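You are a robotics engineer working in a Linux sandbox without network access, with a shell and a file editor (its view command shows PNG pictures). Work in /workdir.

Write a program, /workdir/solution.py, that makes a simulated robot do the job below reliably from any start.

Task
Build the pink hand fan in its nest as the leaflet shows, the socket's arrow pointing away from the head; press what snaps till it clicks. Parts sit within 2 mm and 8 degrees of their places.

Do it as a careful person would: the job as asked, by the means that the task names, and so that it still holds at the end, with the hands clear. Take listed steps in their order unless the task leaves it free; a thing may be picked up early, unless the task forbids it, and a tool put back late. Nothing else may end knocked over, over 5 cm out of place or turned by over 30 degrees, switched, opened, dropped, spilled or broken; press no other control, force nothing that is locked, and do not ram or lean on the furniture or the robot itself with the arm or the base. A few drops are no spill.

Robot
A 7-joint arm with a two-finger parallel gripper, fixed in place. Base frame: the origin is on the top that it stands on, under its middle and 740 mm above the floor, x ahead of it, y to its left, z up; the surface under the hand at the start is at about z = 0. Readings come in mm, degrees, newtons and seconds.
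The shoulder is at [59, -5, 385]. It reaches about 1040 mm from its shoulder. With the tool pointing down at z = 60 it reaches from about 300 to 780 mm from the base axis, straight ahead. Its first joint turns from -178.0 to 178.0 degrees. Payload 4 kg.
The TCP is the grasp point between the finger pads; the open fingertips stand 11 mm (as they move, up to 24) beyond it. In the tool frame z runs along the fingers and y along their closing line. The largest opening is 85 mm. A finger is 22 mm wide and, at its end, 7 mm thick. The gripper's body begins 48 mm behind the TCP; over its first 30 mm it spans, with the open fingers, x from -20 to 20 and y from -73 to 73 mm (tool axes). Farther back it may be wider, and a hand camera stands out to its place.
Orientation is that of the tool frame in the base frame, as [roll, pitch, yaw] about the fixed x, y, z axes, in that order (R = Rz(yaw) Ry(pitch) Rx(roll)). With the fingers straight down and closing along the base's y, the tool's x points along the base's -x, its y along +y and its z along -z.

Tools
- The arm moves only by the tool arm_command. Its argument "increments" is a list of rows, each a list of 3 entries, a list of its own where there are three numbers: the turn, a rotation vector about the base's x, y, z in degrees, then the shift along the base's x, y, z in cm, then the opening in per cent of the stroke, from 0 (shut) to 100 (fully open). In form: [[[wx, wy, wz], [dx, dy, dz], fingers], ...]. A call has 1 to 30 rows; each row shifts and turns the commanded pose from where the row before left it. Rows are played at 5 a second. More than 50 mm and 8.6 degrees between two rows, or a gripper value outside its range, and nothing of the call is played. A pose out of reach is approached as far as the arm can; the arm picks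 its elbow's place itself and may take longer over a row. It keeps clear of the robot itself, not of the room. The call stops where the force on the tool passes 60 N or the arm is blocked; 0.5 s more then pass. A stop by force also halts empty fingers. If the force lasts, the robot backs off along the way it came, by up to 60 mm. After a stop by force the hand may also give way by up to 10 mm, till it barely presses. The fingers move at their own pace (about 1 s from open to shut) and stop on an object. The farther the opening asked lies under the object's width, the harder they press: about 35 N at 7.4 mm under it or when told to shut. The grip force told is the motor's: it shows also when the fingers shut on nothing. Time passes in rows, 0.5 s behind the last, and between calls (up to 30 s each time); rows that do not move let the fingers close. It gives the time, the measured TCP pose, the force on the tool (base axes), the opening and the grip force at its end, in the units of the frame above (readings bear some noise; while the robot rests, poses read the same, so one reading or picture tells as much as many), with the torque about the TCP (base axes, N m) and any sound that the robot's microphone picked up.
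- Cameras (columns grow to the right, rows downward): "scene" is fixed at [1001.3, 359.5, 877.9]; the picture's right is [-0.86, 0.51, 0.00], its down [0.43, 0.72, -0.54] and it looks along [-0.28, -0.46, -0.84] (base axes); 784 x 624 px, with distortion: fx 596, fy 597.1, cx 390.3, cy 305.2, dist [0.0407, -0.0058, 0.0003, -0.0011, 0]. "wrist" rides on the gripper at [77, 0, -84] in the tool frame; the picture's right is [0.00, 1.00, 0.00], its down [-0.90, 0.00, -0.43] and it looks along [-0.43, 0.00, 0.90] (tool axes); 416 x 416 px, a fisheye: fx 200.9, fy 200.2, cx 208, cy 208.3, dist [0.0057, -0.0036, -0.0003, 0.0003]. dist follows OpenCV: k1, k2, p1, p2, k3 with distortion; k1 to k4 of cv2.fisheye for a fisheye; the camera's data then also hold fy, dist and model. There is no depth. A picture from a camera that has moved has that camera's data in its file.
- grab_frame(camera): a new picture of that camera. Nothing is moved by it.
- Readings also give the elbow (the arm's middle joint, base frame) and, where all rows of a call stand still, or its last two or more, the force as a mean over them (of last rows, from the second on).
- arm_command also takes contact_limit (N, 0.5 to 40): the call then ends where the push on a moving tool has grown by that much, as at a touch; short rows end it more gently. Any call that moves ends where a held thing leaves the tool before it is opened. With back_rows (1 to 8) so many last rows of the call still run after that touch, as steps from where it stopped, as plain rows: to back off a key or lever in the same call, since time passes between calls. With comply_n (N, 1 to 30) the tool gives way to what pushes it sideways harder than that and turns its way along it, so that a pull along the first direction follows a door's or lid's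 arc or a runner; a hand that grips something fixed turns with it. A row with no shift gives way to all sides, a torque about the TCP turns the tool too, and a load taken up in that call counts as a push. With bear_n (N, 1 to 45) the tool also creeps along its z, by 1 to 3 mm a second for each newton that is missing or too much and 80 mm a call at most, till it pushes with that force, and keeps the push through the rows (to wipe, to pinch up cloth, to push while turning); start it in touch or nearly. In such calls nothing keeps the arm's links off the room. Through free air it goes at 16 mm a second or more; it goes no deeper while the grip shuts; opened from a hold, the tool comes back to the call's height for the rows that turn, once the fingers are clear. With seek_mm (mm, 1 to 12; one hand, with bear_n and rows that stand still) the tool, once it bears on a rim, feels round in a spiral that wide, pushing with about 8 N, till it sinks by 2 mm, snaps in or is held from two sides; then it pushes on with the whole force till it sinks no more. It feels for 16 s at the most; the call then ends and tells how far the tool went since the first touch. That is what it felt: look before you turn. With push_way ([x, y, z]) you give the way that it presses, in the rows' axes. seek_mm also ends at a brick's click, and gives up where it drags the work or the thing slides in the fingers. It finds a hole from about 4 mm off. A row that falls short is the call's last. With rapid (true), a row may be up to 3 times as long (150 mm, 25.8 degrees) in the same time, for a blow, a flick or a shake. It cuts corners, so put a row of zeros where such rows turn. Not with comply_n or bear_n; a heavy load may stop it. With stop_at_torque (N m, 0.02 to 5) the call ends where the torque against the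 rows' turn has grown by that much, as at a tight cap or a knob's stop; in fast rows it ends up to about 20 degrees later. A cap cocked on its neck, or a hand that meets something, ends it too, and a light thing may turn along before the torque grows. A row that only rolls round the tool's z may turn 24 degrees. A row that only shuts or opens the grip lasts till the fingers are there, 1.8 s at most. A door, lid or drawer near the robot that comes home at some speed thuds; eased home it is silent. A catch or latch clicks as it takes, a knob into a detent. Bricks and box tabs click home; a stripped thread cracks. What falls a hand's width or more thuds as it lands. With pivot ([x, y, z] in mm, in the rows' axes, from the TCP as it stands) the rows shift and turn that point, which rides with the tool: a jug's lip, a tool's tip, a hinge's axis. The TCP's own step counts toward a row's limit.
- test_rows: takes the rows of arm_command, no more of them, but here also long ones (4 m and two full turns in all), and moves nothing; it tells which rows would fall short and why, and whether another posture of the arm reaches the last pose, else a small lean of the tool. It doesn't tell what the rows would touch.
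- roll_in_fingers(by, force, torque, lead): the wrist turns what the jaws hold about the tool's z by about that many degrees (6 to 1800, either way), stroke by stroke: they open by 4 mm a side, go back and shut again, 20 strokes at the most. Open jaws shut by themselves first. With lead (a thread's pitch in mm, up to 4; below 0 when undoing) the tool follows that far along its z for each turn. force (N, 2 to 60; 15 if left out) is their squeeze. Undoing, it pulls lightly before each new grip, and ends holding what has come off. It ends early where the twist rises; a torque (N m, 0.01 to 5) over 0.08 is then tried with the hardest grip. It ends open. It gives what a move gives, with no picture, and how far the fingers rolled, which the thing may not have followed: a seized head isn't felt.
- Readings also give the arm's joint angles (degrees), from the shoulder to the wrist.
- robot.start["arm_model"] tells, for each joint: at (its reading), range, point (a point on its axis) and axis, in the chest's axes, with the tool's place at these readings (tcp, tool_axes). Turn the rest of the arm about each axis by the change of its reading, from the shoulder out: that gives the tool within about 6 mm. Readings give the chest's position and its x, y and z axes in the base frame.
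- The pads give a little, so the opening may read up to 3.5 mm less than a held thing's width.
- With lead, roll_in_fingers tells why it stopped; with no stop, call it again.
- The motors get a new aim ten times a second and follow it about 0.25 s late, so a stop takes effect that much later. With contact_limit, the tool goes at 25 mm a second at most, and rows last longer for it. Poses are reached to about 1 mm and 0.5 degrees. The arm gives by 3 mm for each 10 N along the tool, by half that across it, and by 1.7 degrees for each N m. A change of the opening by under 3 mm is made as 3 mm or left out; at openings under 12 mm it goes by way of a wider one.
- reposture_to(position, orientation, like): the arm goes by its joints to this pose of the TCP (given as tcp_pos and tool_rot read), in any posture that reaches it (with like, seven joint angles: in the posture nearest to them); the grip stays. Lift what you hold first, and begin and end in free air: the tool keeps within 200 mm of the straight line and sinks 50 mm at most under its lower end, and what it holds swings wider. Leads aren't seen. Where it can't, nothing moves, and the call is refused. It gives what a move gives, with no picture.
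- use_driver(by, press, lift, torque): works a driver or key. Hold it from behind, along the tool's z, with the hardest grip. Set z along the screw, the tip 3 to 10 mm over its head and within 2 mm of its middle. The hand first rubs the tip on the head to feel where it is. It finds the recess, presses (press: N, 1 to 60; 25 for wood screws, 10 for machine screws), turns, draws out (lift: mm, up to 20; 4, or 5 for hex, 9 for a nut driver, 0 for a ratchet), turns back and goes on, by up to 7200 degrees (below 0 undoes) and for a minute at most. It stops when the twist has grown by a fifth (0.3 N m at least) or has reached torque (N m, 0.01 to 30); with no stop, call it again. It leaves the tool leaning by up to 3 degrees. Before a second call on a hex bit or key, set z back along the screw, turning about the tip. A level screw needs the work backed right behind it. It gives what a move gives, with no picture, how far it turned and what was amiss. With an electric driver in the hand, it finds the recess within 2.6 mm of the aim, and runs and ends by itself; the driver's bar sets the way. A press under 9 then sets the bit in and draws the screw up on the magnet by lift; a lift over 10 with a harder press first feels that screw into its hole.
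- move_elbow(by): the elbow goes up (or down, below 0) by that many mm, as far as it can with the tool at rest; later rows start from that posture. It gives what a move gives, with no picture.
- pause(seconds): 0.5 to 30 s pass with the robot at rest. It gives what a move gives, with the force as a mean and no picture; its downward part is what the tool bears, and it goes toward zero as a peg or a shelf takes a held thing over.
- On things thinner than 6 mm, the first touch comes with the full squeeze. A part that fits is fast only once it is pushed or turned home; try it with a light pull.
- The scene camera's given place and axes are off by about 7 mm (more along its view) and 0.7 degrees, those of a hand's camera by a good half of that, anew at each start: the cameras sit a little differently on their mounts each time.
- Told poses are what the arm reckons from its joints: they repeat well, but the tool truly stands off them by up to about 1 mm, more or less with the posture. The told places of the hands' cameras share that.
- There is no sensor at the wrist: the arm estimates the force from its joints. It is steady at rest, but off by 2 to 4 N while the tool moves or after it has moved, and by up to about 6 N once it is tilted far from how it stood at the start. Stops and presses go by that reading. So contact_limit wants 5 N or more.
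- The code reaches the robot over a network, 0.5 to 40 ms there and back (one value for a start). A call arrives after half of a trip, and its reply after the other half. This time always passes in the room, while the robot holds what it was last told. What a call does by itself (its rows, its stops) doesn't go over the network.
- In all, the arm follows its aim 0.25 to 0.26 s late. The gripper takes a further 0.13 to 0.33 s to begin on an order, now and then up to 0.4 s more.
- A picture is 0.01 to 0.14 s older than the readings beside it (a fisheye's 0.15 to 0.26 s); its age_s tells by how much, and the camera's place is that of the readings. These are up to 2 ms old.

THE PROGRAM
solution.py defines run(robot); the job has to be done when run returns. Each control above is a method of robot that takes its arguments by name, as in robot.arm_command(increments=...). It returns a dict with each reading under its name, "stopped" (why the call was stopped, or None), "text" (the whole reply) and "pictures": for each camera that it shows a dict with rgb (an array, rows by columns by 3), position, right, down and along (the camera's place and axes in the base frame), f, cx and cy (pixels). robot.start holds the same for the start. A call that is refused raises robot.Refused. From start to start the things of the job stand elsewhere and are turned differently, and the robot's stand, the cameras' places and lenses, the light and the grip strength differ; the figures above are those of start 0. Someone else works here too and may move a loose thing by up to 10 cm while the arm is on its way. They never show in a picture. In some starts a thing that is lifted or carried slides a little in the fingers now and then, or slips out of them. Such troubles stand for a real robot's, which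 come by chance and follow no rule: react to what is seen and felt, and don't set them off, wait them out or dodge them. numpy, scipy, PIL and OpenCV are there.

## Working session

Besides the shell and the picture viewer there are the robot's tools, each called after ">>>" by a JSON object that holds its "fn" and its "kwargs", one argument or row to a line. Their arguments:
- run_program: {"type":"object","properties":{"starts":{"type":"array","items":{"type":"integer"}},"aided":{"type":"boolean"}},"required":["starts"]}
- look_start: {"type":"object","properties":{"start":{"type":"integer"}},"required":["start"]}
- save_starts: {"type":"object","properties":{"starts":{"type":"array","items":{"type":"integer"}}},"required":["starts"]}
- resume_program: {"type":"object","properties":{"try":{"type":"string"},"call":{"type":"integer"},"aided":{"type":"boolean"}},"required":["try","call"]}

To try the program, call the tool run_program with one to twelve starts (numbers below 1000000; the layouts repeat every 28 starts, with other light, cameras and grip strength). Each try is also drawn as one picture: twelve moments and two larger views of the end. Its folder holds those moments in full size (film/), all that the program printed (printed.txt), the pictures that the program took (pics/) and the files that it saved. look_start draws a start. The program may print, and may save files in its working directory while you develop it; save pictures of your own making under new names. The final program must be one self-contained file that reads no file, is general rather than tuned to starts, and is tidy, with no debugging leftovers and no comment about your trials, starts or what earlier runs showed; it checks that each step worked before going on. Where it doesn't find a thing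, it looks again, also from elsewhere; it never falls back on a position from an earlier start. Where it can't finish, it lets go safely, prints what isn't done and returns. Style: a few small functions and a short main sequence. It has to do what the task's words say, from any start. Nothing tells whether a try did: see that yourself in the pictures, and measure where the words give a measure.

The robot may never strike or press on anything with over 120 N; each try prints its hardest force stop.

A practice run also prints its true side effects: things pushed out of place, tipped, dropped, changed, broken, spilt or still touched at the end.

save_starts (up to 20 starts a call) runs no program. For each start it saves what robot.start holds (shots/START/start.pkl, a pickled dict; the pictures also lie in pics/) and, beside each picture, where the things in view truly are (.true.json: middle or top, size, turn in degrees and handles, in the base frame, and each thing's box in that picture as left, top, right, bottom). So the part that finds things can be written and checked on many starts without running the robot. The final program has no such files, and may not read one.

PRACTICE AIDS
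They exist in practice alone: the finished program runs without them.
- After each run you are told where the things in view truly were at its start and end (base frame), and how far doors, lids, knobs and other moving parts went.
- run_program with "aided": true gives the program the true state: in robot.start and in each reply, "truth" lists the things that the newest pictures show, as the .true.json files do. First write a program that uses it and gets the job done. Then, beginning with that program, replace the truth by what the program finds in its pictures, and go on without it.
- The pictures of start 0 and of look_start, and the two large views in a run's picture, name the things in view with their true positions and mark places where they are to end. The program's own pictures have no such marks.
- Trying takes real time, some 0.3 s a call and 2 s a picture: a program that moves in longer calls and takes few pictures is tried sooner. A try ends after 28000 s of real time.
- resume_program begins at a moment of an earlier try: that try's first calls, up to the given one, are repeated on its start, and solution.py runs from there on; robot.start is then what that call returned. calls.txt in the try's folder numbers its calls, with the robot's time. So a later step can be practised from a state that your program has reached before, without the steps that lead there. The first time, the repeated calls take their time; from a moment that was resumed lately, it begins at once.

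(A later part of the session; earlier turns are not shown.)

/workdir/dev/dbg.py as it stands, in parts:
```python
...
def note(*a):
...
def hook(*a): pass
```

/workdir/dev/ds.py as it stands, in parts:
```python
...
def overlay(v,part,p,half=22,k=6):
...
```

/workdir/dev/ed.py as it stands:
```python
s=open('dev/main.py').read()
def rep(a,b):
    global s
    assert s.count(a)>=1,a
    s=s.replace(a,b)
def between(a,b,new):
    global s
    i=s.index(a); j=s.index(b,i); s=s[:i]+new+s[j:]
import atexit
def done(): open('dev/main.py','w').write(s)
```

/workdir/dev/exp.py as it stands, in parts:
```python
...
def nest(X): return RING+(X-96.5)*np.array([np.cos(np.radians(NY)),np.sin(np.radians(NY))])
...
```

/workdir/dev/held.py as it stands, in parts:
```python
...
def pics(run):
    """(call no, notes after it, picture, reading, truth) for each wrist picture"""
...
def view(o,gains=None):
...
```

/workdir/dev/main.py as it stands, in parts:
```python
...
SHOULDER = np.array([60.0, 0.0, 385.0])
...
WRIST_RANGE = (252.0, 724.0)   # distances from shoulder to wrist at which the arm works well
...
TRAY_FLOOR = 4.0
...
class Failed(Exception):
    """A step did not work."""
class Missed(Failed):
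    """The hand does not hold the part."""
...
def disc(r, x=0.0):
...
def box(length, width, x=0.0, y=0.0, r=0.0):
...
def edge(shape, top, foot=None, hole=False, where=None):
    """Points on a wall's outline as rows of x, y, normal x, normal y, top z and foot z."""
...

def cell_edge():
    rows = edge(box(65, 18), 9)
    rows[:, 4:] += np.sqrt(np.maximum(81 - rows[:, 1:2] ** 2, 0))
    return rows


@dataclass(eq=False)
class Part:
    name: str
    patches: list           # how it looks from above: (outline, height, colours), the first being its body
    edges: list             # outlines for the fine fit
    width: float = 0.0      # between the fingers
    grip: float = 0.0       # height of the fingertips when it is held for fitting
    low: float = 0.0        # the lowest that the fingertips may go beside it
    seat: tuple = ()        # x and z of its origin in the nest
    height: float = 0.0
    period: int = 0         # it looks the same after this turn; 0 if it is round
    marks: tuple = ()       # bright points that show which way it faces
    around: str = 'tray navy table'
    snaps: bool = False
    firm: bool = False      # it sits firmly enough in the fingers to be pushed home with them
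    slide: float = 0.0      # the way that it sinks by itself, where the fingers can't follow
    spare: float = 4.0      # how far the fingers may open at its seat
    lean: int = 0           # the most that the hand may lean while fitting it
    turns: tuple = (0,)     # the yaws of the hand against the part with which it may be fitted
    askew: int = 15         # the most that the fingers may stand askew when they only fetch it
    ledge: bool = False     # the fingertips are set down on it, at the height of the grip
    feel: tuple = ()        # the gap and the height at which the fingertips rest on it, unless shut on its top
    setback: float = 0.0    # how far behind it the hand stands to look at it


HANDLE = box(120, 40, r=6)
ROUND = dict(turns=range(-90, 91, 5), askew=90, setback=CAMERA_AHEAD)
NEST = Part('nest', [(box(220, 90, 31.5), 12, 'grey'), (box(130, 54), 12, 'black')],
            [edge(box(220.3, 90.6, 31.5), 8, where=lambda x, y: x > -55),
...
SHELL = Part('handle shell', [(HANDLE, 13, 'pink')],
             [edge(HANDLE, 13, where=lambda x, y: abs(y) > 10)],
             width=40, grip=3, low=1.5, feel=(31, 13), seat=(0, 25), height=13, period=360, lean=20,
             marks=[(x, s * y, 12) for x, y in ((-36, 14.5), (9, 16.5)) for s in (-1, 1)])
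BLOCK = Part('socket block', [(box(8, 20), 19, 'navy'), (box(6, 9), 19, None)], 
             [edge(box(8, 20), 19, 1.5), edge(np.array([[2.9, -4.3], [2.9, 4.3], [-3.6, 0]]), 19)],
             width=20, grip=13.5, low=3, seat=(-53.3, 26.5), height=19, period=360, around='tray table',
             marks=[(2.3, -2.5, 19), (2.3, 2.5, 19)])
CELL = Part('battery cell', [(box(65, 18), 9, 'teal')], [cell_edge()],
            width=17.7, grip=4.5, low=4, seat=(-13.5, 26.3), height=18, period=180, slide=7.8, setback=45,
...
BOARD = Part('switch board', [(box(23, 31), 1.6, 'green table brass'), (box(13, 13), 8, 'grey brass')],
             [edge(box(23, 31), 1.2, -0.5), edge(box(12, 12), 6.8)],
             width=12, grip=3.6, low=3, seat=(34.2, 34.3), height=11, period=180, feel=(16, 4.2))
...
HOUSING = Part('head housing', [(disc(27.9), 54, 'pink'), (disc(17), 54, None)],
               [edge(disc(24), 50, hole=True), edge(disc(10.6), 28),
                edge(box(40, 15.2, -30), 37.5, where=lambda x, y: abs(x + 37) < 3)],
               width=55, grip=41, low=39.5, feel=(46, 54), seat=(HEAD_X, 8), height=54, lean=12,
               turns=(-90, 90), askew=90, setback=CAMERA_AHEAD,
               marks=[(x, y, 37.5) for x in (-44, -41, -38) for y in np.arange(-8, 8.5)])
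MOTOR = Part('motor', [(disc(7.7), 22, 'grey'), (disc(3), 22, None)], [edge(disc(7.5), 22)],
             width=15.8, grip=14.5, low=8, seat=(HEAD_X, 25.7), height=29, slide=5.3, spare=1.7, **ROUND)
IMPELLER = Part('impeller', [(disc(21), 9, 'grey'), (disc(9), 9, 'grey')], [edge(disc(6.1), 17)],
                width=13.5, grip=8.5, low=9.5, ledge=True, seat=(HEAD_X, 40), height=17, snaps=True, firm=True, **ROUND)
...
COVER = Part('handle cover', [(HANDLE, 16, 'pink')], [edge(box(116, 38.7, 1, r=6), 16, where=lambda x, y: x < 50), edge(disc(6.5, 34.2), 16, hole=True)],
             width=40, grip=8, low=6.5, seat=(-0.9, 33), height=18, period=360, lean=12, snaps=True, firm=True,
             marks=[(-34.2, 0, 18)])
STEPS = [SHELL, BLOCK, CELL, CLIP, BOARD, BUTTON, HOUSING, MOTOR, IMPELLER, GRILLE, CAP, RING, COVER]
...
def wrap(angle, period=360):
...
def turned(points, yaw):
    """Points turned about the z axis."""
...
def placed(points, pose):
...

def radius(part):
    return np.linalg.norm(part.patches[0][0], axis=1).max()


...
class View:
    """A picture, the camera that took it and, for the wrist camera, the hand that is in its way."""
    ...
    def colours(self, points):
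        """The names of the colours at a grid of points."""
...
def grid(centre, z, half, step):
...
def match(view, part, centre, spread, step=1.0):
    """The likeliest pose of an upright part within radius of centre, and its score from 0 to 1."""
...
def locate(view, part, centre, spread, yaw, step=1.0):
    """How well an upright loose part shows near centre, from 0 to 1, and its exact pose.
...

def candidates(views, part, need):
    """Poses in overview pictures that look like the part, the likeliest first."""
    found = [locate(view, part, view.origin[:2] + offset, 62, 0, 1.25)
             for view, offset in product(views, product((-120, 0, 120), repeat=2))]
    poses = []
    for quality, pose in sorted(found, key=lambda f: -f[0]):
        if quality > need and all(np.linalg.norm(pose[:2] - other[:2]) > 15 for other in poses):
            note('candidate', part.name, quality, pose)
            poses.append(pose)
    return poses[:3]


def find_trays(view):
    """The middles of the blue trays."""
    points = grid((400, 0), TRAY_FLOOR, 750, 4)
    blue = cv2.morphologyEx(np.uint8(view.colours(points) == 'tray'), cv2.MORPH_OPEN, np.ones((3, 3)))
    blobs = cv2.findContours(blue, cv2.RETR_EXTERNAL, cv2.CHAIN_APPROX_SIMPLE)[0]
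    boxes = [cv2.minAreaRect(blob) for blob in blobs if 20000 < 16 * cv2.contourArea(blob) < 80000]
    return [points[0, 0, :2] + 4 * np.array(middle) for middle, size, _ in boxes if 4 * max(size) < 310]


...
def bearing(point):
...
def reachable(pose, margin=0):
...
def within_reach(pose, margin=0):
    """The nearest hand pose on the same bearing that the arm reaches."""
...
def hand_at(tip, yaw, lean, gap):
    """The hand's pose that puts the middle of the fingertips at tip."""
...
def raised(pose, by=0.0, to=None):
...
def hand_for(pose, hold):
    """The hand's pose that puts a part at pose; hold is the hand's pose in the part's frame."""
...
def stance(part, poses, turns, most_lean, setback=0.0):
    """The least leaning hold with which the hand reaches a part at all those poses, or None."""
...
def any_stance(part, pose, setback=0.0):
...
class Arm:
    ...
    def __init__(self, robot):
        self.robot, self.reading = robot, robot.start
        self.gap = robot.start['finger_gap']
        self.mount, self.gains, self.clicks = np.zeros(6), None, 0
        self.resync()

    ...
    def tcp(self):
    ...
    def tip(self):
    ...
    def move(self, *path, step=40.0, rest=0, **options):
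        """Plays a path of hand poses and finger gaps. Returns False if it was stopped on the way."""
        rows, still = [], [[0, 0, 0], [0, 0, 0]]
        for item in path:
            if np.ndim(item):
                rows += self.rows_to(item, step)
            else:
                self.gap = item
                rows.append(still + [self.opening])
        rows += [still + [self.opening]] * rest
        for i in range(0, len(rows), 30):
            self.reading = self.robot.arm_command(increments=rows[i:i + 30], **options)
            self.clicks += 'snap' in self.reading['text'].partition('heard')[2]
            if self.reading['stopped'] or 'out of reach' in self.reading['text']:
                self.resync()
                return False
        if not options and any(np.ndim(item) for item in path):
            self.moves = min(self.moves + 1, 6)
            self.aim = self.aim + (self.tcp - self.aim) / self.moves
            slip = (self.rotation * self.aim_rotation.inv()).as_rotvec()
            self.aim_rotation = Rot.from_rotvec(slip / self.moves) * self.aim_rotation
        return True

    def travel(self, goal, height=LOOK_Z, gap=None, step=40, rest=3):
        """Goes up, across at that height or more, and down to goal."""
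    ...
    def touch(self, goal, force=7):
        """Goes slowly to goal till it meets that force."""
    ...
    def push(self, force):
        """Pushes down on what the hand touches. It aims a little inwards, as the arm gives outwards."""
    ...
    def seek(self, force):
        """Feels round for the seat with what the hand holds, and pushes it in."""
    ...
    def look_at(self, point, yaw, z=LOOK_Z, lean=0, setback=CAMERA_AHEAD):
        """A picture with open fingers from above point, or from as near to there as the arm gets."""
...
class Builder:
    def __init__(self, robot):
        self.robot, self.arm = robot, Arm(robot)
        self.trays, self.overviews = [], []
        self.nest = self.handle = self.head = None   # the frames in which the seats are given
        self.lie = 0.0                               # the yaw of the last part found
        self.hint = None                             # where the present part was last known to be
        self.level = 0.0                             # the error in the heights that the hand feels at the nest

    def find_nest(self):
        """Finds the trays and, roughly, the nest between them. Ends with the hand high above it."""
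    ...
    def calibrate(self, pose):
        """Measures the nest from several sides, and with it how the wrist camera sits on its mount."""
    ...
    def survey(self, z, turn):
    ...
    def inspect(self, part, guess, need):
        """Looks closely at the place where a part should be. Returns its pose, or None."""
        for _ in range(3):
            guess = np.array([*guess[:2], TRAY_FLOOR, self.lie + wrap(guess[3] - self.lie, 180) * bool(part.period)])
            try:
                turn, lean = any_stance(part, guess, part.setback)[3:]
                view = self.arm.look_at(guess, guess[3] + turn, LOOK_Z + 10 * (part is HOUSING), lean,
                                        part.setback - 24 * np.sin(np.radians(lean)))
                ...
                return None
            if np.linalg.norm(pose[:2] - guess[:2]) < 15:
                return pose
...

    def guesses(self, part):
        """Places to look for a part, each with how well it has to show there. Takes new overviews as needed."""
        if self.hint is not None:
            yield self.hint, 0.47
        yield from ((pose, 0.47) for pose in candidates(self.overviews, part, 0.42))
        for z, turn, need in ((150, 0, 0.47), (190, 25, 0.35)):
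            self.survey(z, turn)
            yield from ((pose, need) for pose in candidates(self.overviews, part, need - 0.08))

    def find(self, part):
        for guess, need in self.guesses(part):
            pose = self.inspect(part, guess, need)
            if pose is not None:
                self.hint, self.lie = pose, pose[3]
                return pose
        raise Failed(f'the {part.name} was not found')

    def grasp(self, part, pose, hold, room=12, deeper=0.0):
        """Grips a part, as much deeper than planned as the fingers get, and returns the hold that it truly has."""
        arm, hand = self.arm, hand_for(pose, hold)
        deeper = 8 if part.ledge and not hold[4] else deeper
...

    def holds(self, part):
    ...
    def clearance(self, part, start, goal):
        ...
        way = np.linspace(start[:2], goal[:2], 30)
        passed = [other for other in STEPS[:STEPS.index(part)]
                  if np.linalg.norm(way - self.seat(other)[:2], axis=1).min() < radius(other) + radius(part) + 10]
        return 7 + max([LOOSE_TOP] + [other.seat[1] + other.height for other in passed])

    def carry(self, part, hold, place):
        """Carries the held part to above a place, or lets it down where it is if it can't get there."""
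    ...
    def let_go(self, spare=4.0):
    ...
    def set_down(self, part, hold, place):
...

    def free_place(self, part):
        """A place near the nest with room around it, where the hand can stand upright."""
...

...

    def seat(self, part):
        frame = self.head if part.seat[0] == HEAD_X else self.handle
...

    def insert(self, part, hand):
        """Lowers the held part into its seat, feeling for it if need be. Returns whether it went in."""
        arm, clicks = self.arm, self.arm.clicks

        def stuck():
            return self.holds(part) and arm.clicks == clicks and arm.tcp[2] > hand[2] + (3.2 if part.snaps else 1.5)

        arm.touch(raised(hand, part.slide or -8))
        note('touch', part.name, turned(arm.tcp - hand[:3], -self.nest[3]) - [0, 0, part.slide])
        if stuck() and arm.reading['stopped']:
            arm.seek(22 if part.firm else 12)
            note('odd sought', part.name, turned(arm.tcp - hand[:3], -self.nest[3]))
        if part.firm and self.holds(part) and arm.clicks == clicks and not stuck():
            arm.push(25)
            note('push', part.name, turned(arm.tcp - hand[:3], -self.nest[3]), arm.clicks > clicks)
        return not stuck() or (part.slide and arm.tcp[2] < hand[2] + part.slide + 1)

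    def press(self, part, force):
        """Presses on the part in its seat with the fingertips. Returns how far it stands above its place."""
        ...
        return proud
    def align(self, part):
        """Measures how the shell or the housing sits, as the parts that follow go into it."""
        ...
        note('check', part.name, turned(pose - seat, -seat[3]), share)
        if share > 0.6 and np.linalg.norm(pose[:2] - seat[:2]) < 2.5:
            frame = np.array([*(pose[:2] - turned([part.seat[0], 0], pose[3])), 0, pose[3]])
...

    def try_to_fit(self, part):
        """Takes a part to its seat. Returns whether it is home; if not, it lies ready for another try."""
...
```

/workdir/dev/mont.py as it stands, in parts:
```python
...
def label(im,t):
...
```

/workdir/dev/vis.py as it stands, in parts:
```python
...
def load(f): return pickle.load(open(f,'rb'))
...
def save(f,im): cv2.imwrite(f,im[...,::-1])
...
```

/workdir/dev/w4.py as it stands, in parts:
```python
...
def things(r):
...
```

View /workdir/v/a.png

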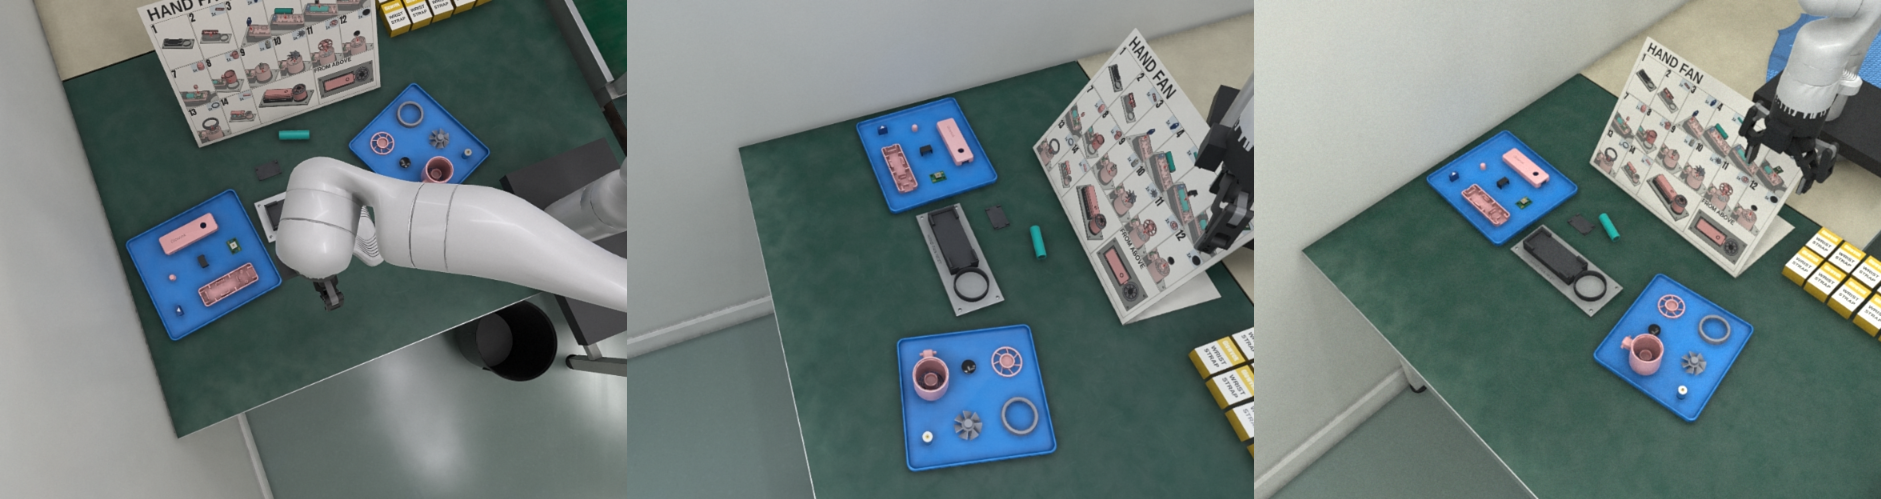

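```bash
cd /workdir; cat > /tmp/e.py <<'E'
exec(open('dev/ed.py').read())
between("def cell_edge():","@dataclass",'''def roller_edge(length, r):
    """The outline of a cylinder that lies along x."""
    rows = edge(box(length, 2 * r), r)
    rows[:, 4:] += np.sqrt(np.maximum(r * r - rows[:, 1:2] ** 2, 0))
    return rows


''')
rep("[cell_edge()]","[roller_edge(65, 9)]")
rep("""look at it


HANDLE""","""look at it
    fallen: tuple = ()      # its shapes when it has tipped over, with x towards the end that has to rise
    foot: float = 0.0       # of such a shape: from its origin to the end on which it will stand


HANDLE""")
rep("MOTOR = Part('motor', [(disc(7.7)","""TIPPED_MOTOR = Part('motor', [(box(19, 14), 9, 'grey')], [roller_edge(18.5, 7.2)],
                    width=15.8, grip=3, low=1.5, height=16, period=360, marks=[(x, 0, 8) for x in (12, 13, 14)],
                    around='tray navy table black', setback=20, foot=12.5)
MOTOR = Part('motor', [(disc(7.7)""")
rep("slide=5.3, spare=1.7, **ROUND)","slide=5.3, spare=1.7,\n             fallen=(TIPPED_MOTOR,), **ROUND)")
done()
E
python /tmp/e.py; cat > dev/w6.py <<'E'
exec(open('dev/ds.py').read())
ims=[]; cases=[]
for f in sorted(glob.glob('runs/025_*/drops.pkl')):
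    for s in pickle.load(open(f,'rb')):
        t=s['truth']
        if t and s['part']=='motor':
            v=View(s['pic'],s['reading'],s['mount'],s['gains']); cases.append((v,t))
for pat,n0 in (('030_start17',205),('031_start17',150),('027_start15',160)):
    P=pics('runs/'+pat); g=view(P[0]).gains
    for o in P:
        t=things(o).get('small motor')
        if o['n']>=n0 and t and np.linalg.norm(np.array(t['centre'][:2])-o['cam']['position'][:2])<170: cases.append((view(o,g),t))
for v,t in cases:
    c=np.array(t['centre']); q,p=locate(v,TIPPED_MOTOR,c+[5,-7,0],35,0); s,_=match(v,TIPPED_MOTOR,c+[5,-7,0],35); q2,_=locate(v,MOTOR,c+[5,-7,0],35,0)
    print(f"tilt {t['tilt']} z{v.origin[2]:.0f} d{np.linalg.norm(c[:2]-v.origin[:2]):.0f} match {s:.2f} q {q:.2f} upright {q2:.2f}", None if p is None else (turned(c[:2]-p[:2],-p[3]),p[2:]))
    if p is not None and t['tilt']>45: ims.append(label(overlay(v,TIPPED_MOTOR,p,22,5),f'{q:.2f}'))
save('v/a.png',mgrid(ims,6))
E
python dev/w6.py
```

```text
tilt 90 z190 d80 match 0.90 q 0.53 upright 0.54 (array([ 2.96, -1.43]), array([  0.  , 151.67]))
tilt 90 z179 d67 match 0.84 q 0.55 upright 0.22 (array([-0.66, -1.91]), array([  4.  , -79.98]))
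tilt 0 z178 d34 match 0.74 q 0.29 upright 0.92 (array([1.04, 0.62]), array([  4.  , -95.47]))
tilt 0 z180 d1 match 0.70 q 0.22 upright 0.93 (array([-2.18, -1.13]), array([ 0.  , 88.62]))
tilt 90 z180 d22 match 0.88 q 0.60 upright 0.22 (array([-2.41, -1.62]), array([  0.  , 126.87]))
tilt 90 z240 d72 match 0.87 q 0.57 upright 0.32 (array([-2.59, -2.9 ]), array([  0. , 128.5]))
tilt 90 z181 d171 match 0.14 q 0.00 upright 0.00 (array([17.76, 33.07]), array([  0., 160.]))
tilt 90 z281 d77 match 0.82 q 0.52 upright 0.34 (array([3.23, 3.24]), array([  0.  , -50.88]))
tilt 90 z180 d5 match 0.86 q 0.56 upright 0.30 (array([-2.63, -2.76]), array([  0.  , 126.88]))
tilt 90 z181 d135 match 0.87 q 0.59 upright 0.39 (array([2. , 4.5]), array([  0.  , -52.34]))
tilt 0 z181 d2 match 0.71 q 0.24 upright 0.93 (array([-1.16,  0.08]), array([0.  , 8.36]))
tilt 90 z181 d22 match 0.89 q 0.57 upright 0.29 (array([-2.53, -2.02]), array([  0.  , 179.58]))
tilt 90 z241 d68 match 0.91 q 0.87 upright 0.33 (array([4.03, 0.2 ]), array([0.  , 3.26]))
tilt 90 z281 d73 match 0.91 q 0.80 upright 0.43 (array([ 3.7 , -0.37]), array([ 0.  , -0.61]))
tilt 90 z181 d4 match 0.88 q 0.77 upright 0.22 (array([3.09, 0.17]), array([0.  , 1.45]))
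tilt 90 z180 d116 match 0.91 q 0.64 upright 0.28 (array([-2.96,  2.31]), array([   0.  , -179.86]))
tilt 90 z179 d96 match 0.90 q 0.68 upright 0.38 (array([ 2.1 , -1.28]), array([  0.  , 127.78]))
tilt 90 z180 d9 match 0.88 q 0.64 upright 0.27 (array([ 0.76, -1.18]), array([  0.  , 128.74]))
tilt 90 z179 d130 match 0.90 q 0.79 upright 0.51 (array([-1.72,  0.13]), array([  0.  , -55.44]))
tilt 90 z179 d130 match 0.90 q 0.64 upright 0.49 (array([-2.31, -1.23]), array([  0.  , -57.27]))
tilt 90 z179 d6 match 0.86 q 0.67 upright 0.33 (array([ 1.13, -1.27]), array([  0.  , 128.18]))
```

View /workdir/v/a.png

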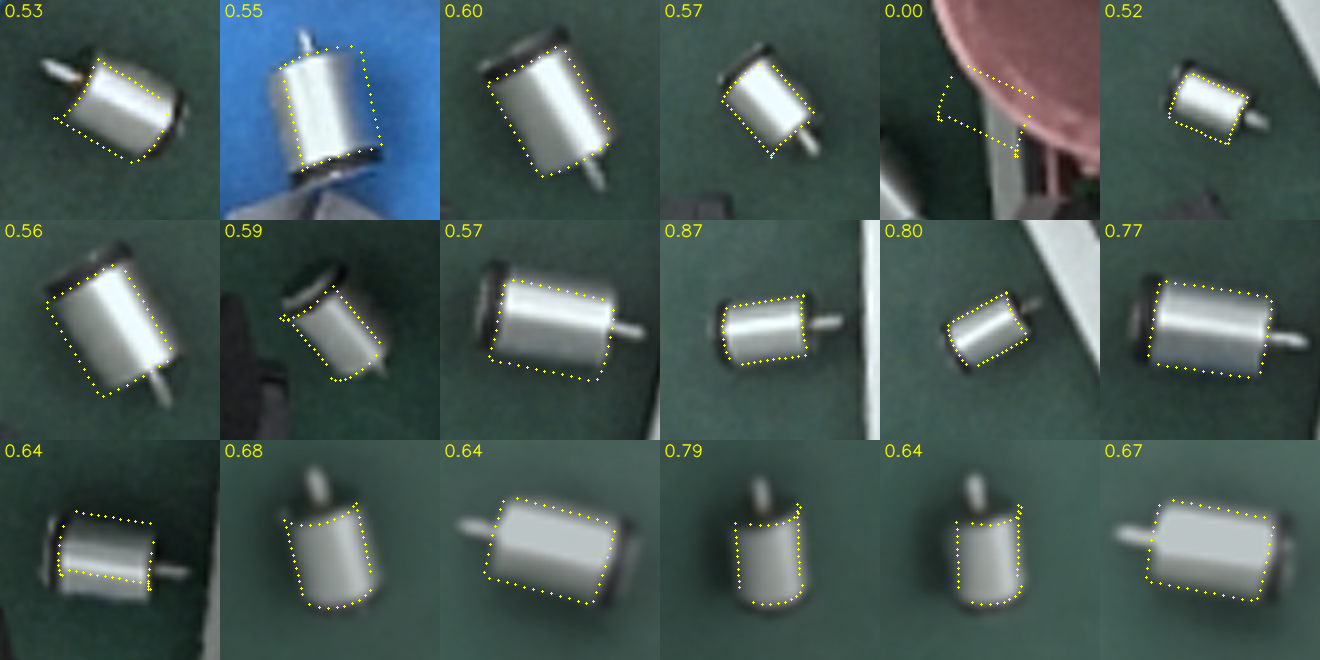

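```bash
cd /workdir; cat > /tmp/e.py <<'E'
exec(open('dev/ed.py').read())
rep("[roller_edge(18.5, 7.2)]","[roller_edge(18.5, 7.6)]")
rep("marks=[(x, 0, 8) for x in (12, 13, 14)],","\n                    marks=list(product((14, 15), range(-3, 4), [8])),")
rep("period=360, \n","period=360,\n")
done()
E
python /tmp/e.py; python dev/w6.py
```

```text
tilt 90 z190 d80 match 0.90 q 0.43 upright 0.54 (array([ 2.6 , -1.78]), array([  0.  , 148.76]))
tilt 90 z179 d67 match 0.84 q 0.55 upright 0.22 (array([0.8 , 2.43]), array([ 4.  , 99.69]))
tilt 0 z178 d34 match 0.74 q 0.30 upright 0.92 (array([-0.43, -0.53]), array([ 4.  , 82.46]))
tilt 0 z180 d1 match 0.70 q 0.24 upright 0.93 (array([ 1.92, -0.73]), array([ 0.  , 87.21]))
tilt 90 z180 d22 match 0.88 q 0.62 upright 0.22 (array([2.43, 0.87]), array([  0.  , -53.04]))
tilt 90 z240 d72 match 0.87 q 0.55 upright 0.32 (array([3.03, 3.79]), array([  0.  , -51.29]))
tilt 90 z181 d171 match 0.14 q 0.00 upright 0.00 (array([17.76, 33.07]), array([  0., 160.]))
tilt 90 z281 d77 match 0.82 q 0.52 upright 0.34 (array([ 3.03, -3.26]), array([  0.  , -52.05]))
tilt 90 z180 d5 match 0.86 q 0.55 upright 0.30 (array([-2.62, -3.42]), array([  0. , 126.4]))
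tilt 90 z181 d135 match 0.87 q 0.57 upright 0.39 (array([2.11, 4.26]), array([  0.  , -52.25]))
tilt 0 z181 d2 match 0.71 q 0.21 upright 0.93 (array([-0.85, -0.14]), array([ 0.  , 16.83]))
tilt 90 z181 d22 match 0.89 q 0.57 upright 0.29 (array([2.57, 2.41]), array([ 0.  , -0.63]))
tilt 90 z241 d68 match 0.91 q 0.74 upright 0.33 (array([4.15, 0.18]), array([0.  , 3.44]))
tilt 90 z281 d73 match 0.91 q 0.68 upright 0.43 (array([-2.17,  0.48]), array([   0. , -179.3]))
tilt 90 z181 d4 match 0.88 q 0.78 upright 0.22 (array([ 3.09, -0.1 ]), array([0.  , 0.99]))
tilt 90 z180 d116 match 0.91 q 0.60 upright 0.28 (array([-2.83,  3.  ]), array([  0.  , 179.84]))
tilt 90 z179 d96 match 0.90 q 0.66 upright 0.38 (array([ 1.92, -1.25]), array([  0.  , 127.61]))
tilt 90 z180 d9 match 0.88 q 0.58 upright 0.27 (array([ 1.28, -2.32]), array([  0.  , 129.59]))
tilt 90 z179 d130 match 0.90 q 0.74 upright 0.51 (array([-1.39,  0.5 ]), array([  0.  , -52.99]))
tilt 90 z179 d130 match 0.90 q 0.59 upright 0.49 (array([2.25, 1.1 ]), array([  0.  , 122.18]))
tilt 90 z179 d6 match 0.86 q 0.61 upright 0.33 (array([ 1.64, -0.06]), array([  0.  , 128.02]))
```

```bash
cd /workdir; cat > /tmp/e.py <<'E'
exec(open('dev/ed.py').read())
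rep("def roller_edge(length, r):","def roller_edge(length, r, where=None):")
rep("rows = edge(box(length, 2 * r), r)","rows = edge(box(length, 2 * r), r, where=where)")
rep("[roller_edge(18.5, 7.6)]","[roller_edge(18, 7.8, lambda x, y: abs(y) < 6)]")
rep("(box(19, 14), 9, 'grey')","(box(19, 16), 9, 'grey')")
rep("product((14, 15), range(-3, 4), [8])","product((13.5, 15), range(-2, 3), [8])")
done()
E
python /tmp/e.py; python dev/w6.py
```

```text
tilt 90 z190 d80 match 0.84 q 0.84 upright 0.54 (array([2.49, 1.25]), array([  0.  , 156.64]))
tilt 90 z179 d67 match 0.78 q 0.68 upright 0.22 (array([ 0.96, -0.03]), array([  4. , 102.2]))
tilt 0 z178 d34 match 0.72 q 0.45 upright 0.92 (array([-1.65,  1.3 ]), array([  4. , -80.3]))
tilt 0 z180 d1 match 0.69 q 0.26 upright 0.93 (array([-0.16, -0.98]), array([ 0.  , 93.99]))
tilt 90 z180 d22 match 0.80 q 0.80 upright 0.22 (array([2.51, 0.33]), array([  0.  , -51.85]))
tilt 90 z240 d72 match 0.81 q 0.81 upright 0.32 (array([2.96, 1.01]), array([  0.  , -49.97]))
tilt 90 z181 d171 match 0.12 q 0.00 upright 0.00 (array([23.06, 30.47]), array([  0., 170.]))
tilt 90 z281 d77 match 0.74 q 0.74 upright 0.34 (array([2.94, 0.38]), array([  0.  , -50.23]))
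tilt 90 z180 d5 match 0.79 q 0.79 upright 0.30 (array([2.64, 0.37]), array([  0. , -52.7]))
tilt 90 z181 d135 match 0.80 q 0.80 upright 0.39 (array([2.38, 0.15]), array([  0.  , -50.86]))
tilt 0 z181 d2 match 0.70 q 0.30 upright 0.93 (array([-0.94, -0.08]), array([  0. , 174.4]))
tilt 90 z181 d22 match 0.82 q 0.82 upright 0.29 (array([ 2.73, -0.08]), array([0.  , 1.65]))
tilt 90 z241 d68 match 0.85 q 0.85 upright 0.33 (array([3.54, 0.78]), array([0.  , 3.57]))
tilt 90 z281 d73 match 0.85 q 0.85 upright 0.43 (array([ 2.93, -1.14]), array([0.  , 2.71]))
tilt 90 z181 d4 match 0.80 q 0.80 upright 0.22 (array([3.08, 0.01]), array([ 0.  , -0.15]))
tilt 90 z180 d116 match 0.83 q 0.83 upright 0.28 (array([-2.67,  1.16]), array([   0.  , -177.17]))
tilt 90 z179 d96 match 0.85 q 0.74 upright 0.38 (array([ 0.81, -1.16]), array([  0.  , 119.83]))
tilt 90 z180 d9 match 0.82 q 0.82 upright 0.27 (array([1.29, 0.15]), array([  0.  , 128.87]))
tilt 90 z179 d130 match 0.86 q 0.80 upright 0.51 (array([-0.86,  1.27]), array([  0.  , -51.07]))
tilt 90 z179 d130 match 0.85 q 0.75 upright 0.49 (array([ 0.95, -0.98]), array([  0.  , 117.99]))
tilt 90 z179 d6 match 0.82 q 0.82 upright 0.33 (array([ 1.63, -0.49]), array([  0.  , 128.97]))
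```

View /workdir/v/a.png

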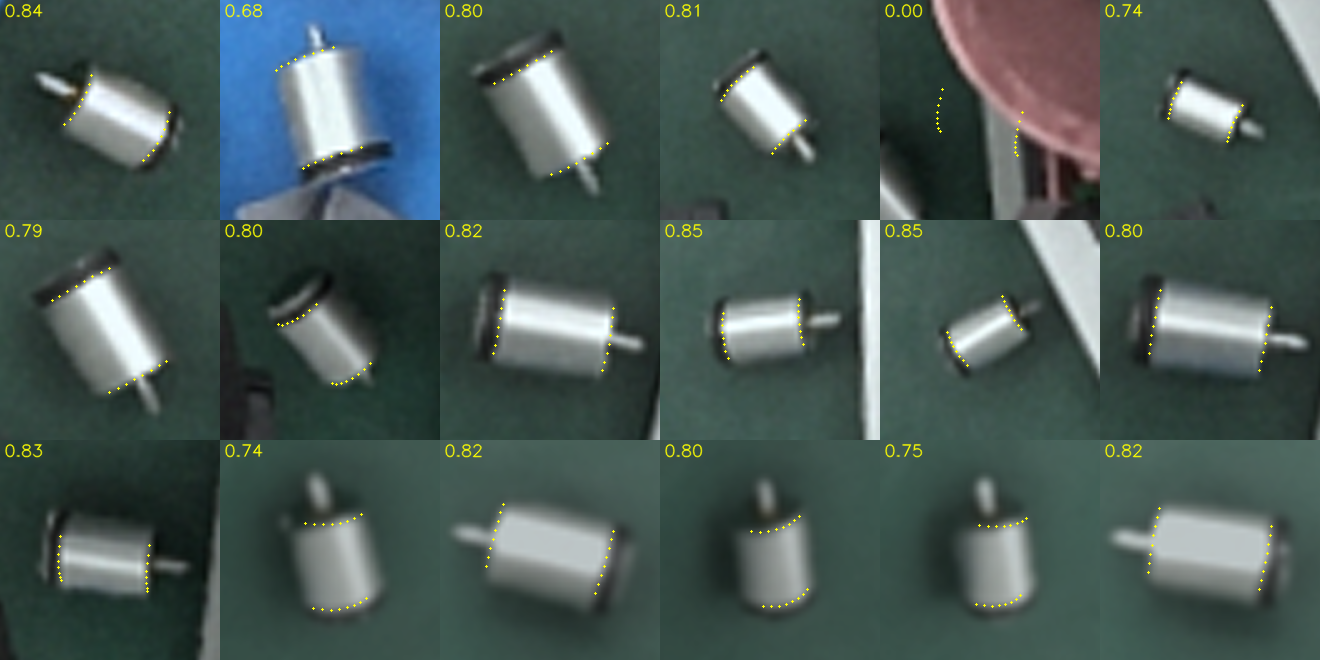

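```bash
cd /workdir; cat > /tmp/e.py <<'E'
exec(open('dev/ed.py').read())
rep("setback=20, foot=12.5)","askew=30, setback=20, foot=12.7)")
rep("""        self.trays, self.overviews = [], []
""","""        self.trays, self.overviews, self.built = [], [], []
""")
between("    def guesses(self, part):","    def grasp(",'''    def guesses(self, part):
        """Shapes and places to look for, each with how well it has to show there. Takes new overviews as needed."""
        shapes = (part, *part.fallen)
        if self.hint is not None:
            yield from ((shape, self.hint, 0.47) for shape in shapes)
        yield from ((part, pose, 0.47) for _, pose in candidates(self.overviews, [part], 0.42))
        for z, turn, need in ((150, 0, 0.47), (190, 25, 0.35)):
            self.survey(z, turn)
            yield from ((shape, pose, need) for shape, pose in candidates(self.overviews, shapes, need - 0.08))

    def find(self, part):
        """The shape in which a loose part lies, and its pose."""
        for shape, guess, need in self.guesses(part):
            pose = self.inspect(shape, guess, need)
            if pose is not None:
                self.hint, self.lie = pose, pose[3]
                return shape, pose
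        raise Failed(f'the {part.name} was not found')

''')
between("def candidates(","def find_trays",'''def candidates(views, shapes, need):
    """Shapes and their poses in overview pictures, the likeliest first."""
    found = [(*locate(view, shape, view.origin[:2] + offset, 62, 0, 1.25), shape)
             for view, shape, offset in product(views, shapes, product((-120, 0, 120), repeat=2))]
    best = []
    for quality, pose, shape in sorted(found, key=lambda f: -f[0]):
        if quality > need and not any(kind is shape and apart(pose, other) < 15 for kind, other in best):
            note('candidate', shape.name, quality, pose)
            best.append((shape, pose))
    return best[:2 + len(shapes)]


''')
rep("def radius(part):","""def apart(a, b):
    \"\"\"The distance as seen from above.\"\"\"
    return np.linalg.norm(np.asarray(a)[..., :2] - np.asarray(b)[..., :2], axis=-1)


def radius(part):""")
rep("if np.linalg.norm(pose[:2] - guess[:2]) < 15:","if apart(pose, guess) < 15:")
rep("""        passed = [other for other in STEPS[:STEPS.index(part)]
                  if np.linalg.norm(way - self.seat(other)[:2], axis=1).min() < radius(other) + radius(part) + 10]
""","""        passed = [other for other in self.built if apart(way, self.seat(other)).min() < radius(other) + radius(part) + 10]
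""")
between("    def free_place(","    def seat(",'''    def free_place(self, part, margin=30):
        """A place near the nest with that margin around the part, and as much to spare in the arm's reach."""
        ground = 'tray' if part is BOARD else 'table'   # the board has the table's colour
        points = grid(self.nest, TRAY_FLOOR * (ground == 'tray'), 240, 2)
        free = self.arm.look_at(self.nest, self.nest[3], 150, setback=65).colours(points) == ground
        free = cv2.medianBlur(np.uint8(np.pad(free[2:-2, 2:-2], 2)), 3)
        room = 2 * cv2.distanceTransform(free, cv2.DIST_L2, 5)
        value = np.minimum(room, part.width / 2 + margin) - 0.1 * apart(points, self.nest)
        value[abs(apart(points, SHOULDER) - np.mean(WRIST_RANGE)) > np.ptp(WRIST_RANGE) / 2 - margin] = -999
        best = np.unravel_index(value.argmax(), value.shape)
        note('free place', turned(points[best] - self.nest[:3], -self.nest[3]), room[best])
        return np.array([*points[best], self.nest[3]])

    def fetch(self, part, pose, place, **options):
        """Brings a part that lies awkwardly to a place where it can be taken for fitting."""
        if not (part.period or part.marks):
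            place[3] = pose[3]
        self.set_down(part, self.grasp(part, pose, any_stance(part, pose), **options), place)

    def stand_up(self, shape, pose):
        """Lays a part that has tipped over along the nest, and there raises it by a quarter turn of the hand."""
        lying, standing = (hand_at([0, 0, z], 0, lean, shape.width) for z, lean in ((shape.height / 2, 35), (shape.foot, -55)))
        place = self.free_place(shape, 50)
        if all(reachable(hand_for(place + [0, 0, 0, 180], hold)) for hold in (lying, standing)):
            place[3] += 180
        self.fetch(shape, pose, place)
        pose = self.inspect(shape, place, 0.4)
        if pose is None or abs(wrap(pose[3] - place[3])) > 40:
            raise Missed(f'the {shape.name} did not stay where it was laid')
        self.grasp(shape, pose, lying)
        self.set_down(shape, standing, place)

''')
between("    def insert(","    def press(",'''    def insert(self, part, hand):
        """Lowers the held part into its seat, feeling for it if need be. Returns whether it went in."""
        arm = self.arm

        def stuck(by=3.2 if part.snaps else 1.5):
            return self.holds(part) and not arm.clicked and arm.tcp[2] > hand[2] + by

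        arm.touch(raised(hand, part.slide or -8))
        note('touch', part.name, turned(arm.tcp - hand[:3], -self.nest[3]) - [0, 0, part.slide])
        if stuck() and arm.reading['stopped']:
            arm.seek(22 if part.firm else 12)
            note('odd sought', part.name, turned(arm.tcp - hand[:3], -self.nest[3]))
        if part.firm and self.holds(part) and not arm.clicked and not stuck():
            arm.push(25)
            note('push', part.name, turned(arm.tcp - hand[:3], -self.nest[3]), arm.clicked)
        return not (stuck(part.slide + 1) if part.slide else stuck())

''')
rep("self.mount, self.gains, self.clicks = np.zeros(6), None, 0","self.mount, self.gains, self.clicked = np.zeros(6), None, False")
rep("self.clicks += 'snap' in","self.clicked |= 'snap' in")
rep("share > 0.6 and np.linalg.norm(pose[:2] - seat[:2]) < 2.5","share > 0.6 and apart(pose, seat) < 2.5")
s=s[:s.index("    def try_to_fit(")]+'''    def deliver(self, part):
        """Takes a loose part to its seat or, where that can't be done yet, lays it ready for that."""
        (shape, pose), seat = self.find(part), self.seat(part)
        if shape is not part:
            return self.stand_up(shape, pose)
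        hold = stance(part, [pose, seat], part.turns, part.lean)
        if hold is None:
            return self.fetch(part, pose, self.free_place(part))
        hold = self.grasp(part, pose, hold)
        self.carry(part, hold, seat)
        hook(self, part, hold, seat)
        if not self.insert(part, hand_for(seat, hold)):
            note('odd put back', part.name)
            return self.set_down(part, hold, pose)
        self.hint = seat
        self.let_go(part.spare)

    def settle(self, part):
        """Presses home a part that was left at its seat. Returns whether it is home; if it stands proud, takes it out."""
        self.hint = None
        proud = 0 if part.snaps and self.arm.clicked else self.press(part, 35 if part.snaps else 10)
        if self.arm.clicked if part.snaps else -1.5 < proud < 2.2:
            self.level += proud * (part is SHELL)
            return True
        note('odd take out', part.name, proud)
        if proud > -1.5:
            place, pose = self.free_place(part), self.seat(part) + [0, 0, proud + part.slide, 0]
            self.fetch(part, pose, place, room=part.spare + 2, deeper=max(proud, 0))
        return False

    def fit(self, part):
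        """Works on a part till it is home."""
        if part in (BLOCK, MOTOR, COVER):
            self.align(HOUSING if part is MOTOR else SHELL)
        self.hint, self.arm.clicked = None, False
        for _ in range(14):
            try:
                if self.hint is None or apart(self.hint, self.seat(part)) > 45:
                    self.deliver(part)
                elif self.settle(part):
                    return self.built.append(part)
            except Missed as trouble:
                print(f'Trying again, as {trouble}.')
        raise Failed(f'the {part.name} would not go home')

    def withdraw(self):
        """Lets down what the hand may still hold, and takes the hand clear of the work."""
        arm = self.arm
        if arm.gap == 0 and arm.reading['finger_gap'] > 2:
            arm.touch(raised(arm.pose, to=arm.tcp[2] - arm.tip[2] + 2), 6)
            self.let_go()
        arm.move(within_reach(raised(arm.pose, to=200)))


def run(robot):
    builder = Builder(robot)
    try:
        builder.calibrate(builder.find_nest())
        for part in STEPS:
            builder.fit(part)
        print('The fan is built.')
    except (Failed, robot.Refused) as trouble:
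        print(f'Not done, as {trouble}. Still to fit: ' + ', '.join(part.name for part in STEPS[len(builder.built):]))
    builder.withdraw()
'''
done()
E
python /tmp/e.py; grep -n "clicks" dev/main.py
cat > dev/x4.py <<'E'

def _run(robot):
    """lays the motor on its side at various places, then lets the program recover it"""
    b=Builder(robot); b.calibrate(b.find_nest()); arm=b.arm
    rng=np.random.default_rng(int(robot.start['tcp_pos'][0]*10))
    for k in range(3):
        b.hint=None
        shape,pose=b.find(MOTOR)
        while shape is not MOTOR:
            b.stand_up(shape,pose); shape,pose=b.find(MOTOR)
        hold=b.grasp(MOTOR,pose,any_stance(MOTOR,pose))
        p=placed([rng.uniform(-40,260),rng.choice([-1,1])*rng.uniform(70,110),0],b.nest)
        hand=within_reach([*p[:2],95,bearing(p)+rng.uniform(-100,100),-10],20)
        arm.travel(raised(hand,25),120); arm.move(raised(np.r_[hand[:4],-45],-25),rest=2); arm.move(25,rest=5)
        b.hint=np.array([*arm.tip,0])
        try:
            shape,pose=b.find(MOTOR); print('found',shape is MOTOR,np.round(pose))
            if shape is not MOTOR: b.stand_up(shape,pose)
            shape,pose=b.find(MOTOR); print('then',shape is MOTOR,np.round(pose))
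        except Failed as e: print(e)
E
cat dev/main.py dev/dbg.py dev/x4.py > solution.py
```

```text
(no output)
```

>>> {"fn": "run_program", "kwargs": {
  "starts": [17,4,9],
  "aided": true
}}

```text
start 17: the program ran to its end; ended at 131 s after 64 calls; force stops 0; side effects: none; picture: runs/032_start17/film.png
truly, at the start (base frame, mm): ribbed handle shell middle [722.0, -367.0, 11.0], turned 88.0 degrees; charging socket block middle [718.0, -477.0, 14.0], turned 88.0 degrees; fan battery cell middle [578.0, -142.0, 9.0], turned 69.0 degrees; switch board middle [656.0, -319.0, 10.0], turned 88.0 degrees; head housing middle [762.0, 102.0, 31.0], turned 98.0 degrees; small motor middle [763.0, 198.0, 19.0], turned 98.0 degrees; front grille middle [635.0, 71.0, 8.0], turned 98.0 degrees; cell clip middle [653.0, -389.0, 11.0], turned 88.0 degrees; button cap middle [650.0, -459.0, 10.0], turned 88.0 degrees; loose impeller middle [700.0, 176.0, 12.0], turned 98.0 degrees; display cap middle [699.0, 82.0, 8.0], turned 98.0 degrees; front ring middle [619.0, 159.0, 9.0], turned 98.0 degrees; handle cover middle [588.0, -386.0, 13.0], turned 88.0 degrees; boxed wrist strap middle [384.0, 196.0, 14.0], turned 90.0 degrees; hand fan leaflet middle [386.0, -88.0, 133.0], turned 87.0 degrees; boxed wrist strap middle [386.0, 247.0, 14.0], turned 89.0 degrees
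truly, at the end (base frame, mm): ribbed handle shell middle [722.0, -367.0, 11.0], turned 88.0 degrees; charging socket block middle [718.0, -477.0, 14.0], turned 88.0 degrees; fan battery cell middle [578.0, -142.0, 9.0], turned 69.0 degrees; switch board middle [656.0, -319.0, 10.0], turned 88.0 degrees; head housing middle [762.0, 102.0, 31.0], turned 98.0 degrees; small motor middle [656.0, -122.0, 8.0], turned -40.0 degrees; front grille middle [635.0, 71.0, 8.0], turned 98.0 degrees; cell clip middle [653.0, -389.0, 11.0], turned 88.0 degrees; button cap middle [650.0, -459.0, 10.0], turned 88.0 degrees; loose impeller middle [700.0, 176.0, 12.0], turned 98.0 degrees; display cap middle [699.0, 82.0, 8.0], turned 98.0 degrees; front ring middle [619.0, 159.0, 9.0], turned 98.0 degrees; handle cover middle [588.0, -386.0, 13.0], turned 88.0 degrees; head parts tray middle [693.0, 125.0, 7.0], turned 98.0 degrees; hand fan leaflet middle [386.0, -88.0, 133.0], turned 87.0 degrees; handle parts tray middle [656.0, -389.0, 7.0], turned 88.0 degrees
found False [ 655. -124.    0.   51.]
the motor could not be gripped
Traceback (most recent call last):
  File "solution.py", line 925, in run
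    try: _run(r)
         ~~~~^^^
  File "solution.py", line 941, in _run
    b.stand_up(shape,pose); shape,pose=b.find(MOTOR)
    ~~~~~~~~~~^^^^^^^^^^^^
  File "solution.py", line 778, in stand_up
    self.fetch(shape, pose, place)
    ~~~~~~~~~~^^^^^^^^^^^^^^^^^^^^
  File "solution.py", line 770, in fetch
    self.set_down(part, self.grasp(part, pose, any_stance(part, pose), **options), place)
                        ~~~~~~~~~~^^^^^^^^^^^^^^^^^^^^^^^^^^^^^^^^^^^^^^^^^^^^^^^
  File "solution.py", line 717, in grasp
    raise Missed(f'the {part.name} could not be gripped')
<run_path>.Missed: the motor could not be gripped

start 4: the program ran to its end; ended at 373 s after 171 calls; force stops 0; side effects: none; picture: runs/032_start4/film.png
truly, at the start (base frame, mm): ribbed handle shell middle [703.0, -137.0, 11.0], turned -173.0 degrees; charging socket block middle [812.0, -123.0, 14.0], turned -173.0 degrees; fan battery cell middle [463.0, -392.0, 9.0], turned 160.0 degrees; switch board middle [667.0, -210.0, 10.0], turned -173.0 degrees; head housing middle [228.0, -192.0, 31.0], turned -156.0 degrees; small motor middle [135.0, -216.0, 19.0], turned -156.0 degrees; front grille middle [291.0, -306.0, 8.0], turned -156.0 degrees; cell clip middle [736.0, -201.0, 11.0], turned -173.0 degrees; button cap middle [806.0, -193.0, 10.0], turned -173.0 degrees; loose impeller middle [173.0, -271.0, 12.0], turned -156.0 degrees; display cap middle [263.0, -247.0, 8.0], turned -156.0 degrees; front ring middle [210.0, -345.0, 9.0], turned -156.0 degrees; handle cover middle [744.0, -266.0, 13.0], turned -173.0 degrees; handle parts tray middle [736.0, -199.0, 7.0], turned -173.0 degrees
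truly, at the end (base frame, mm): ribbed handle shell middle [703.0, -137.0, 11.0], turned -173.0 degrees; charging socket block middle [812.0, -123.0, 14.0], turned -173.0 degrees; fan battery cell middle [463.0, -392.0, 9.0], turned 160.0 degrees; switch board middle [667.0, -210.0, 10.0], turned -173.0 degrees; head housing middle [228.0, -192.0, 31.0], turned -156.0 degrees; small motor middle [512.0, -129.0, 15.0], turned -34.0 degrees; front grille middle [291.0, -306.0, 8.0], turned -156.0 degrees; cell clip middle [736.0, -201.0, 11.0], turned -173.0 degrees; button cap middle [806.0, -193.0, 10.0], turned -173.0 degrees; loose impeller middle [173.0, -271.0, 12.0], turned -156.0 degrees; display cap middle [263.0, -247.0, 8.0], turned -156.0 degrees; front ring middle [210.0, -345.0, 9.0], turned -156.0 degrees; handle cover middle [744.0, -266.0, 13.0], turned -173.0 degrees; handle parts tray middle [736.0, -199.0, 7.0], turned -173.0 degrees; head parts tray middle [224.0, -265.0, 7.0], turned -156.0 degrees; hand fan leaflet middle [451.0, -531.0, 133.0], turned 179.0 degrees
found False [ 533. -118.    0.    8.]
the motor did not stay where it was laid
found False [ 362. -174.    3.  -61.]
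then True [ 511. -130.    0.  -61.]
found False [ 530. -328.    3. -185.]
then True [ 511. -129.    0. -185.]

start 9: the program ran to its end; ended at 377 s after 162 calls; force stops 0; side effects: none; picture: runs/032_start9/film.png
truly, at the start (base frame, mm): ribbed handle shell middle [653.0, 274.0, 11.0], turned 136.0 degrees; charging socket block middle [732.0, 198.0, 14.0], turned 136.0 degrees; fan battery cell middle [334.0, 320.0, 9.0], turned 122.0 degrees; switch board middle [573.0, 256.0, 10.0], turned 136.0 degrees; head housing middle [405.0, 642.0, 31.0], turned 122.0 degrees; small motor middle [368.0, 730.0, 19.0], turned 122.0 degrees; front grille middle [302.0, 562.0, 8.0], turned 122.0 degrees; cell clip middle [624.0, 208.0, 11.0], turned 136.0 degrees; button cap middle [674.0, 160.0, 10.0], turned 136.0 degrees; loose impeller middle [319.0, 684.0, 12.0], turned 122.0 degrees; display cap middle [356.0, 598.0, 8.0], turned 122.0 degrees; front ring middle [251.0, 636.0, 9.0], turned 122.0 degrees; handle cover middle [579.0, 161.0, 13.0], turned 136.0 degrees; hand fan leaflet middle [213.0, 193.0, 133.0], turned 132.0 degrees; boxed wrist strap middle [-8.0, 410.0, 14.0], turned 135.0 degrees; boxed wrist strap middle [-43.0, 447.0, 14.0], turned 134.0 degrees
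truly, at the end (base frame, mm): ribbed handle shell middle [653.0, 274.0, 11.0], turned 136.0 degrees; fan battery cell middle [334.0, 320.0, 9.0], turned 122.0 degrees; switch board middle [573.0, 256.0, 10.0], turned 136.0 degrees; head housing middle [405.0, 642.0, 31.0], turned 122.0 degrees; small motor middle [550.0, 461.0, 15.0], turned 5.0 degrees; front grille middle [302.0, 562.0, 8.0], turned 122.0 degrees; cell clip middle [624.0, 208.0, 11.0], turned 136.0 degrees; button cap middle [674.0, 160.0, 10.0], turned 136.0 degrees; loose impeller middle [319.0, 684.0, 12.0], turned 122.0 degrees; display cap middle [356.0, 598.0, 8.0], turned 122.0 degrees; front ring middle [251.0, 636.0, 9.0], turned 122.0 degrees; handle cover middle [579.0, 161.0, 13.0], turned 136.0 degrees; handle parts tray middle [626.0, 210.0, 7.0], turned 136.0 degrees; head parts tray middle [333.0, 635.0, 7.0], turned 122.0 degrees; hand fan leaflet middle [213.0, 193.0, 133.0], turned 132.0 degrees
found False [481. 570.   0. 296.]
the motor could not be gripped
found False [332. 411.   0. -29.]
the motor could not be gripped
Traceback (most recent call last):
  File "solution.py", line 925, in run
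    try: _run(r)
         ~~~~^^^
  File "solution.py", line 941, in _run
    b.stand_up(shape,pose); shape,pose=b.find(MOTOR)
    ~~~~~~~~~~^^^^^^^^^^^^
  File "solution.py", line 781, in stand_up
    raise Missed(f'the {shape.name} did not stay where it was laid')
<run_path>.Missed: the motor did not stay where it was laid
```

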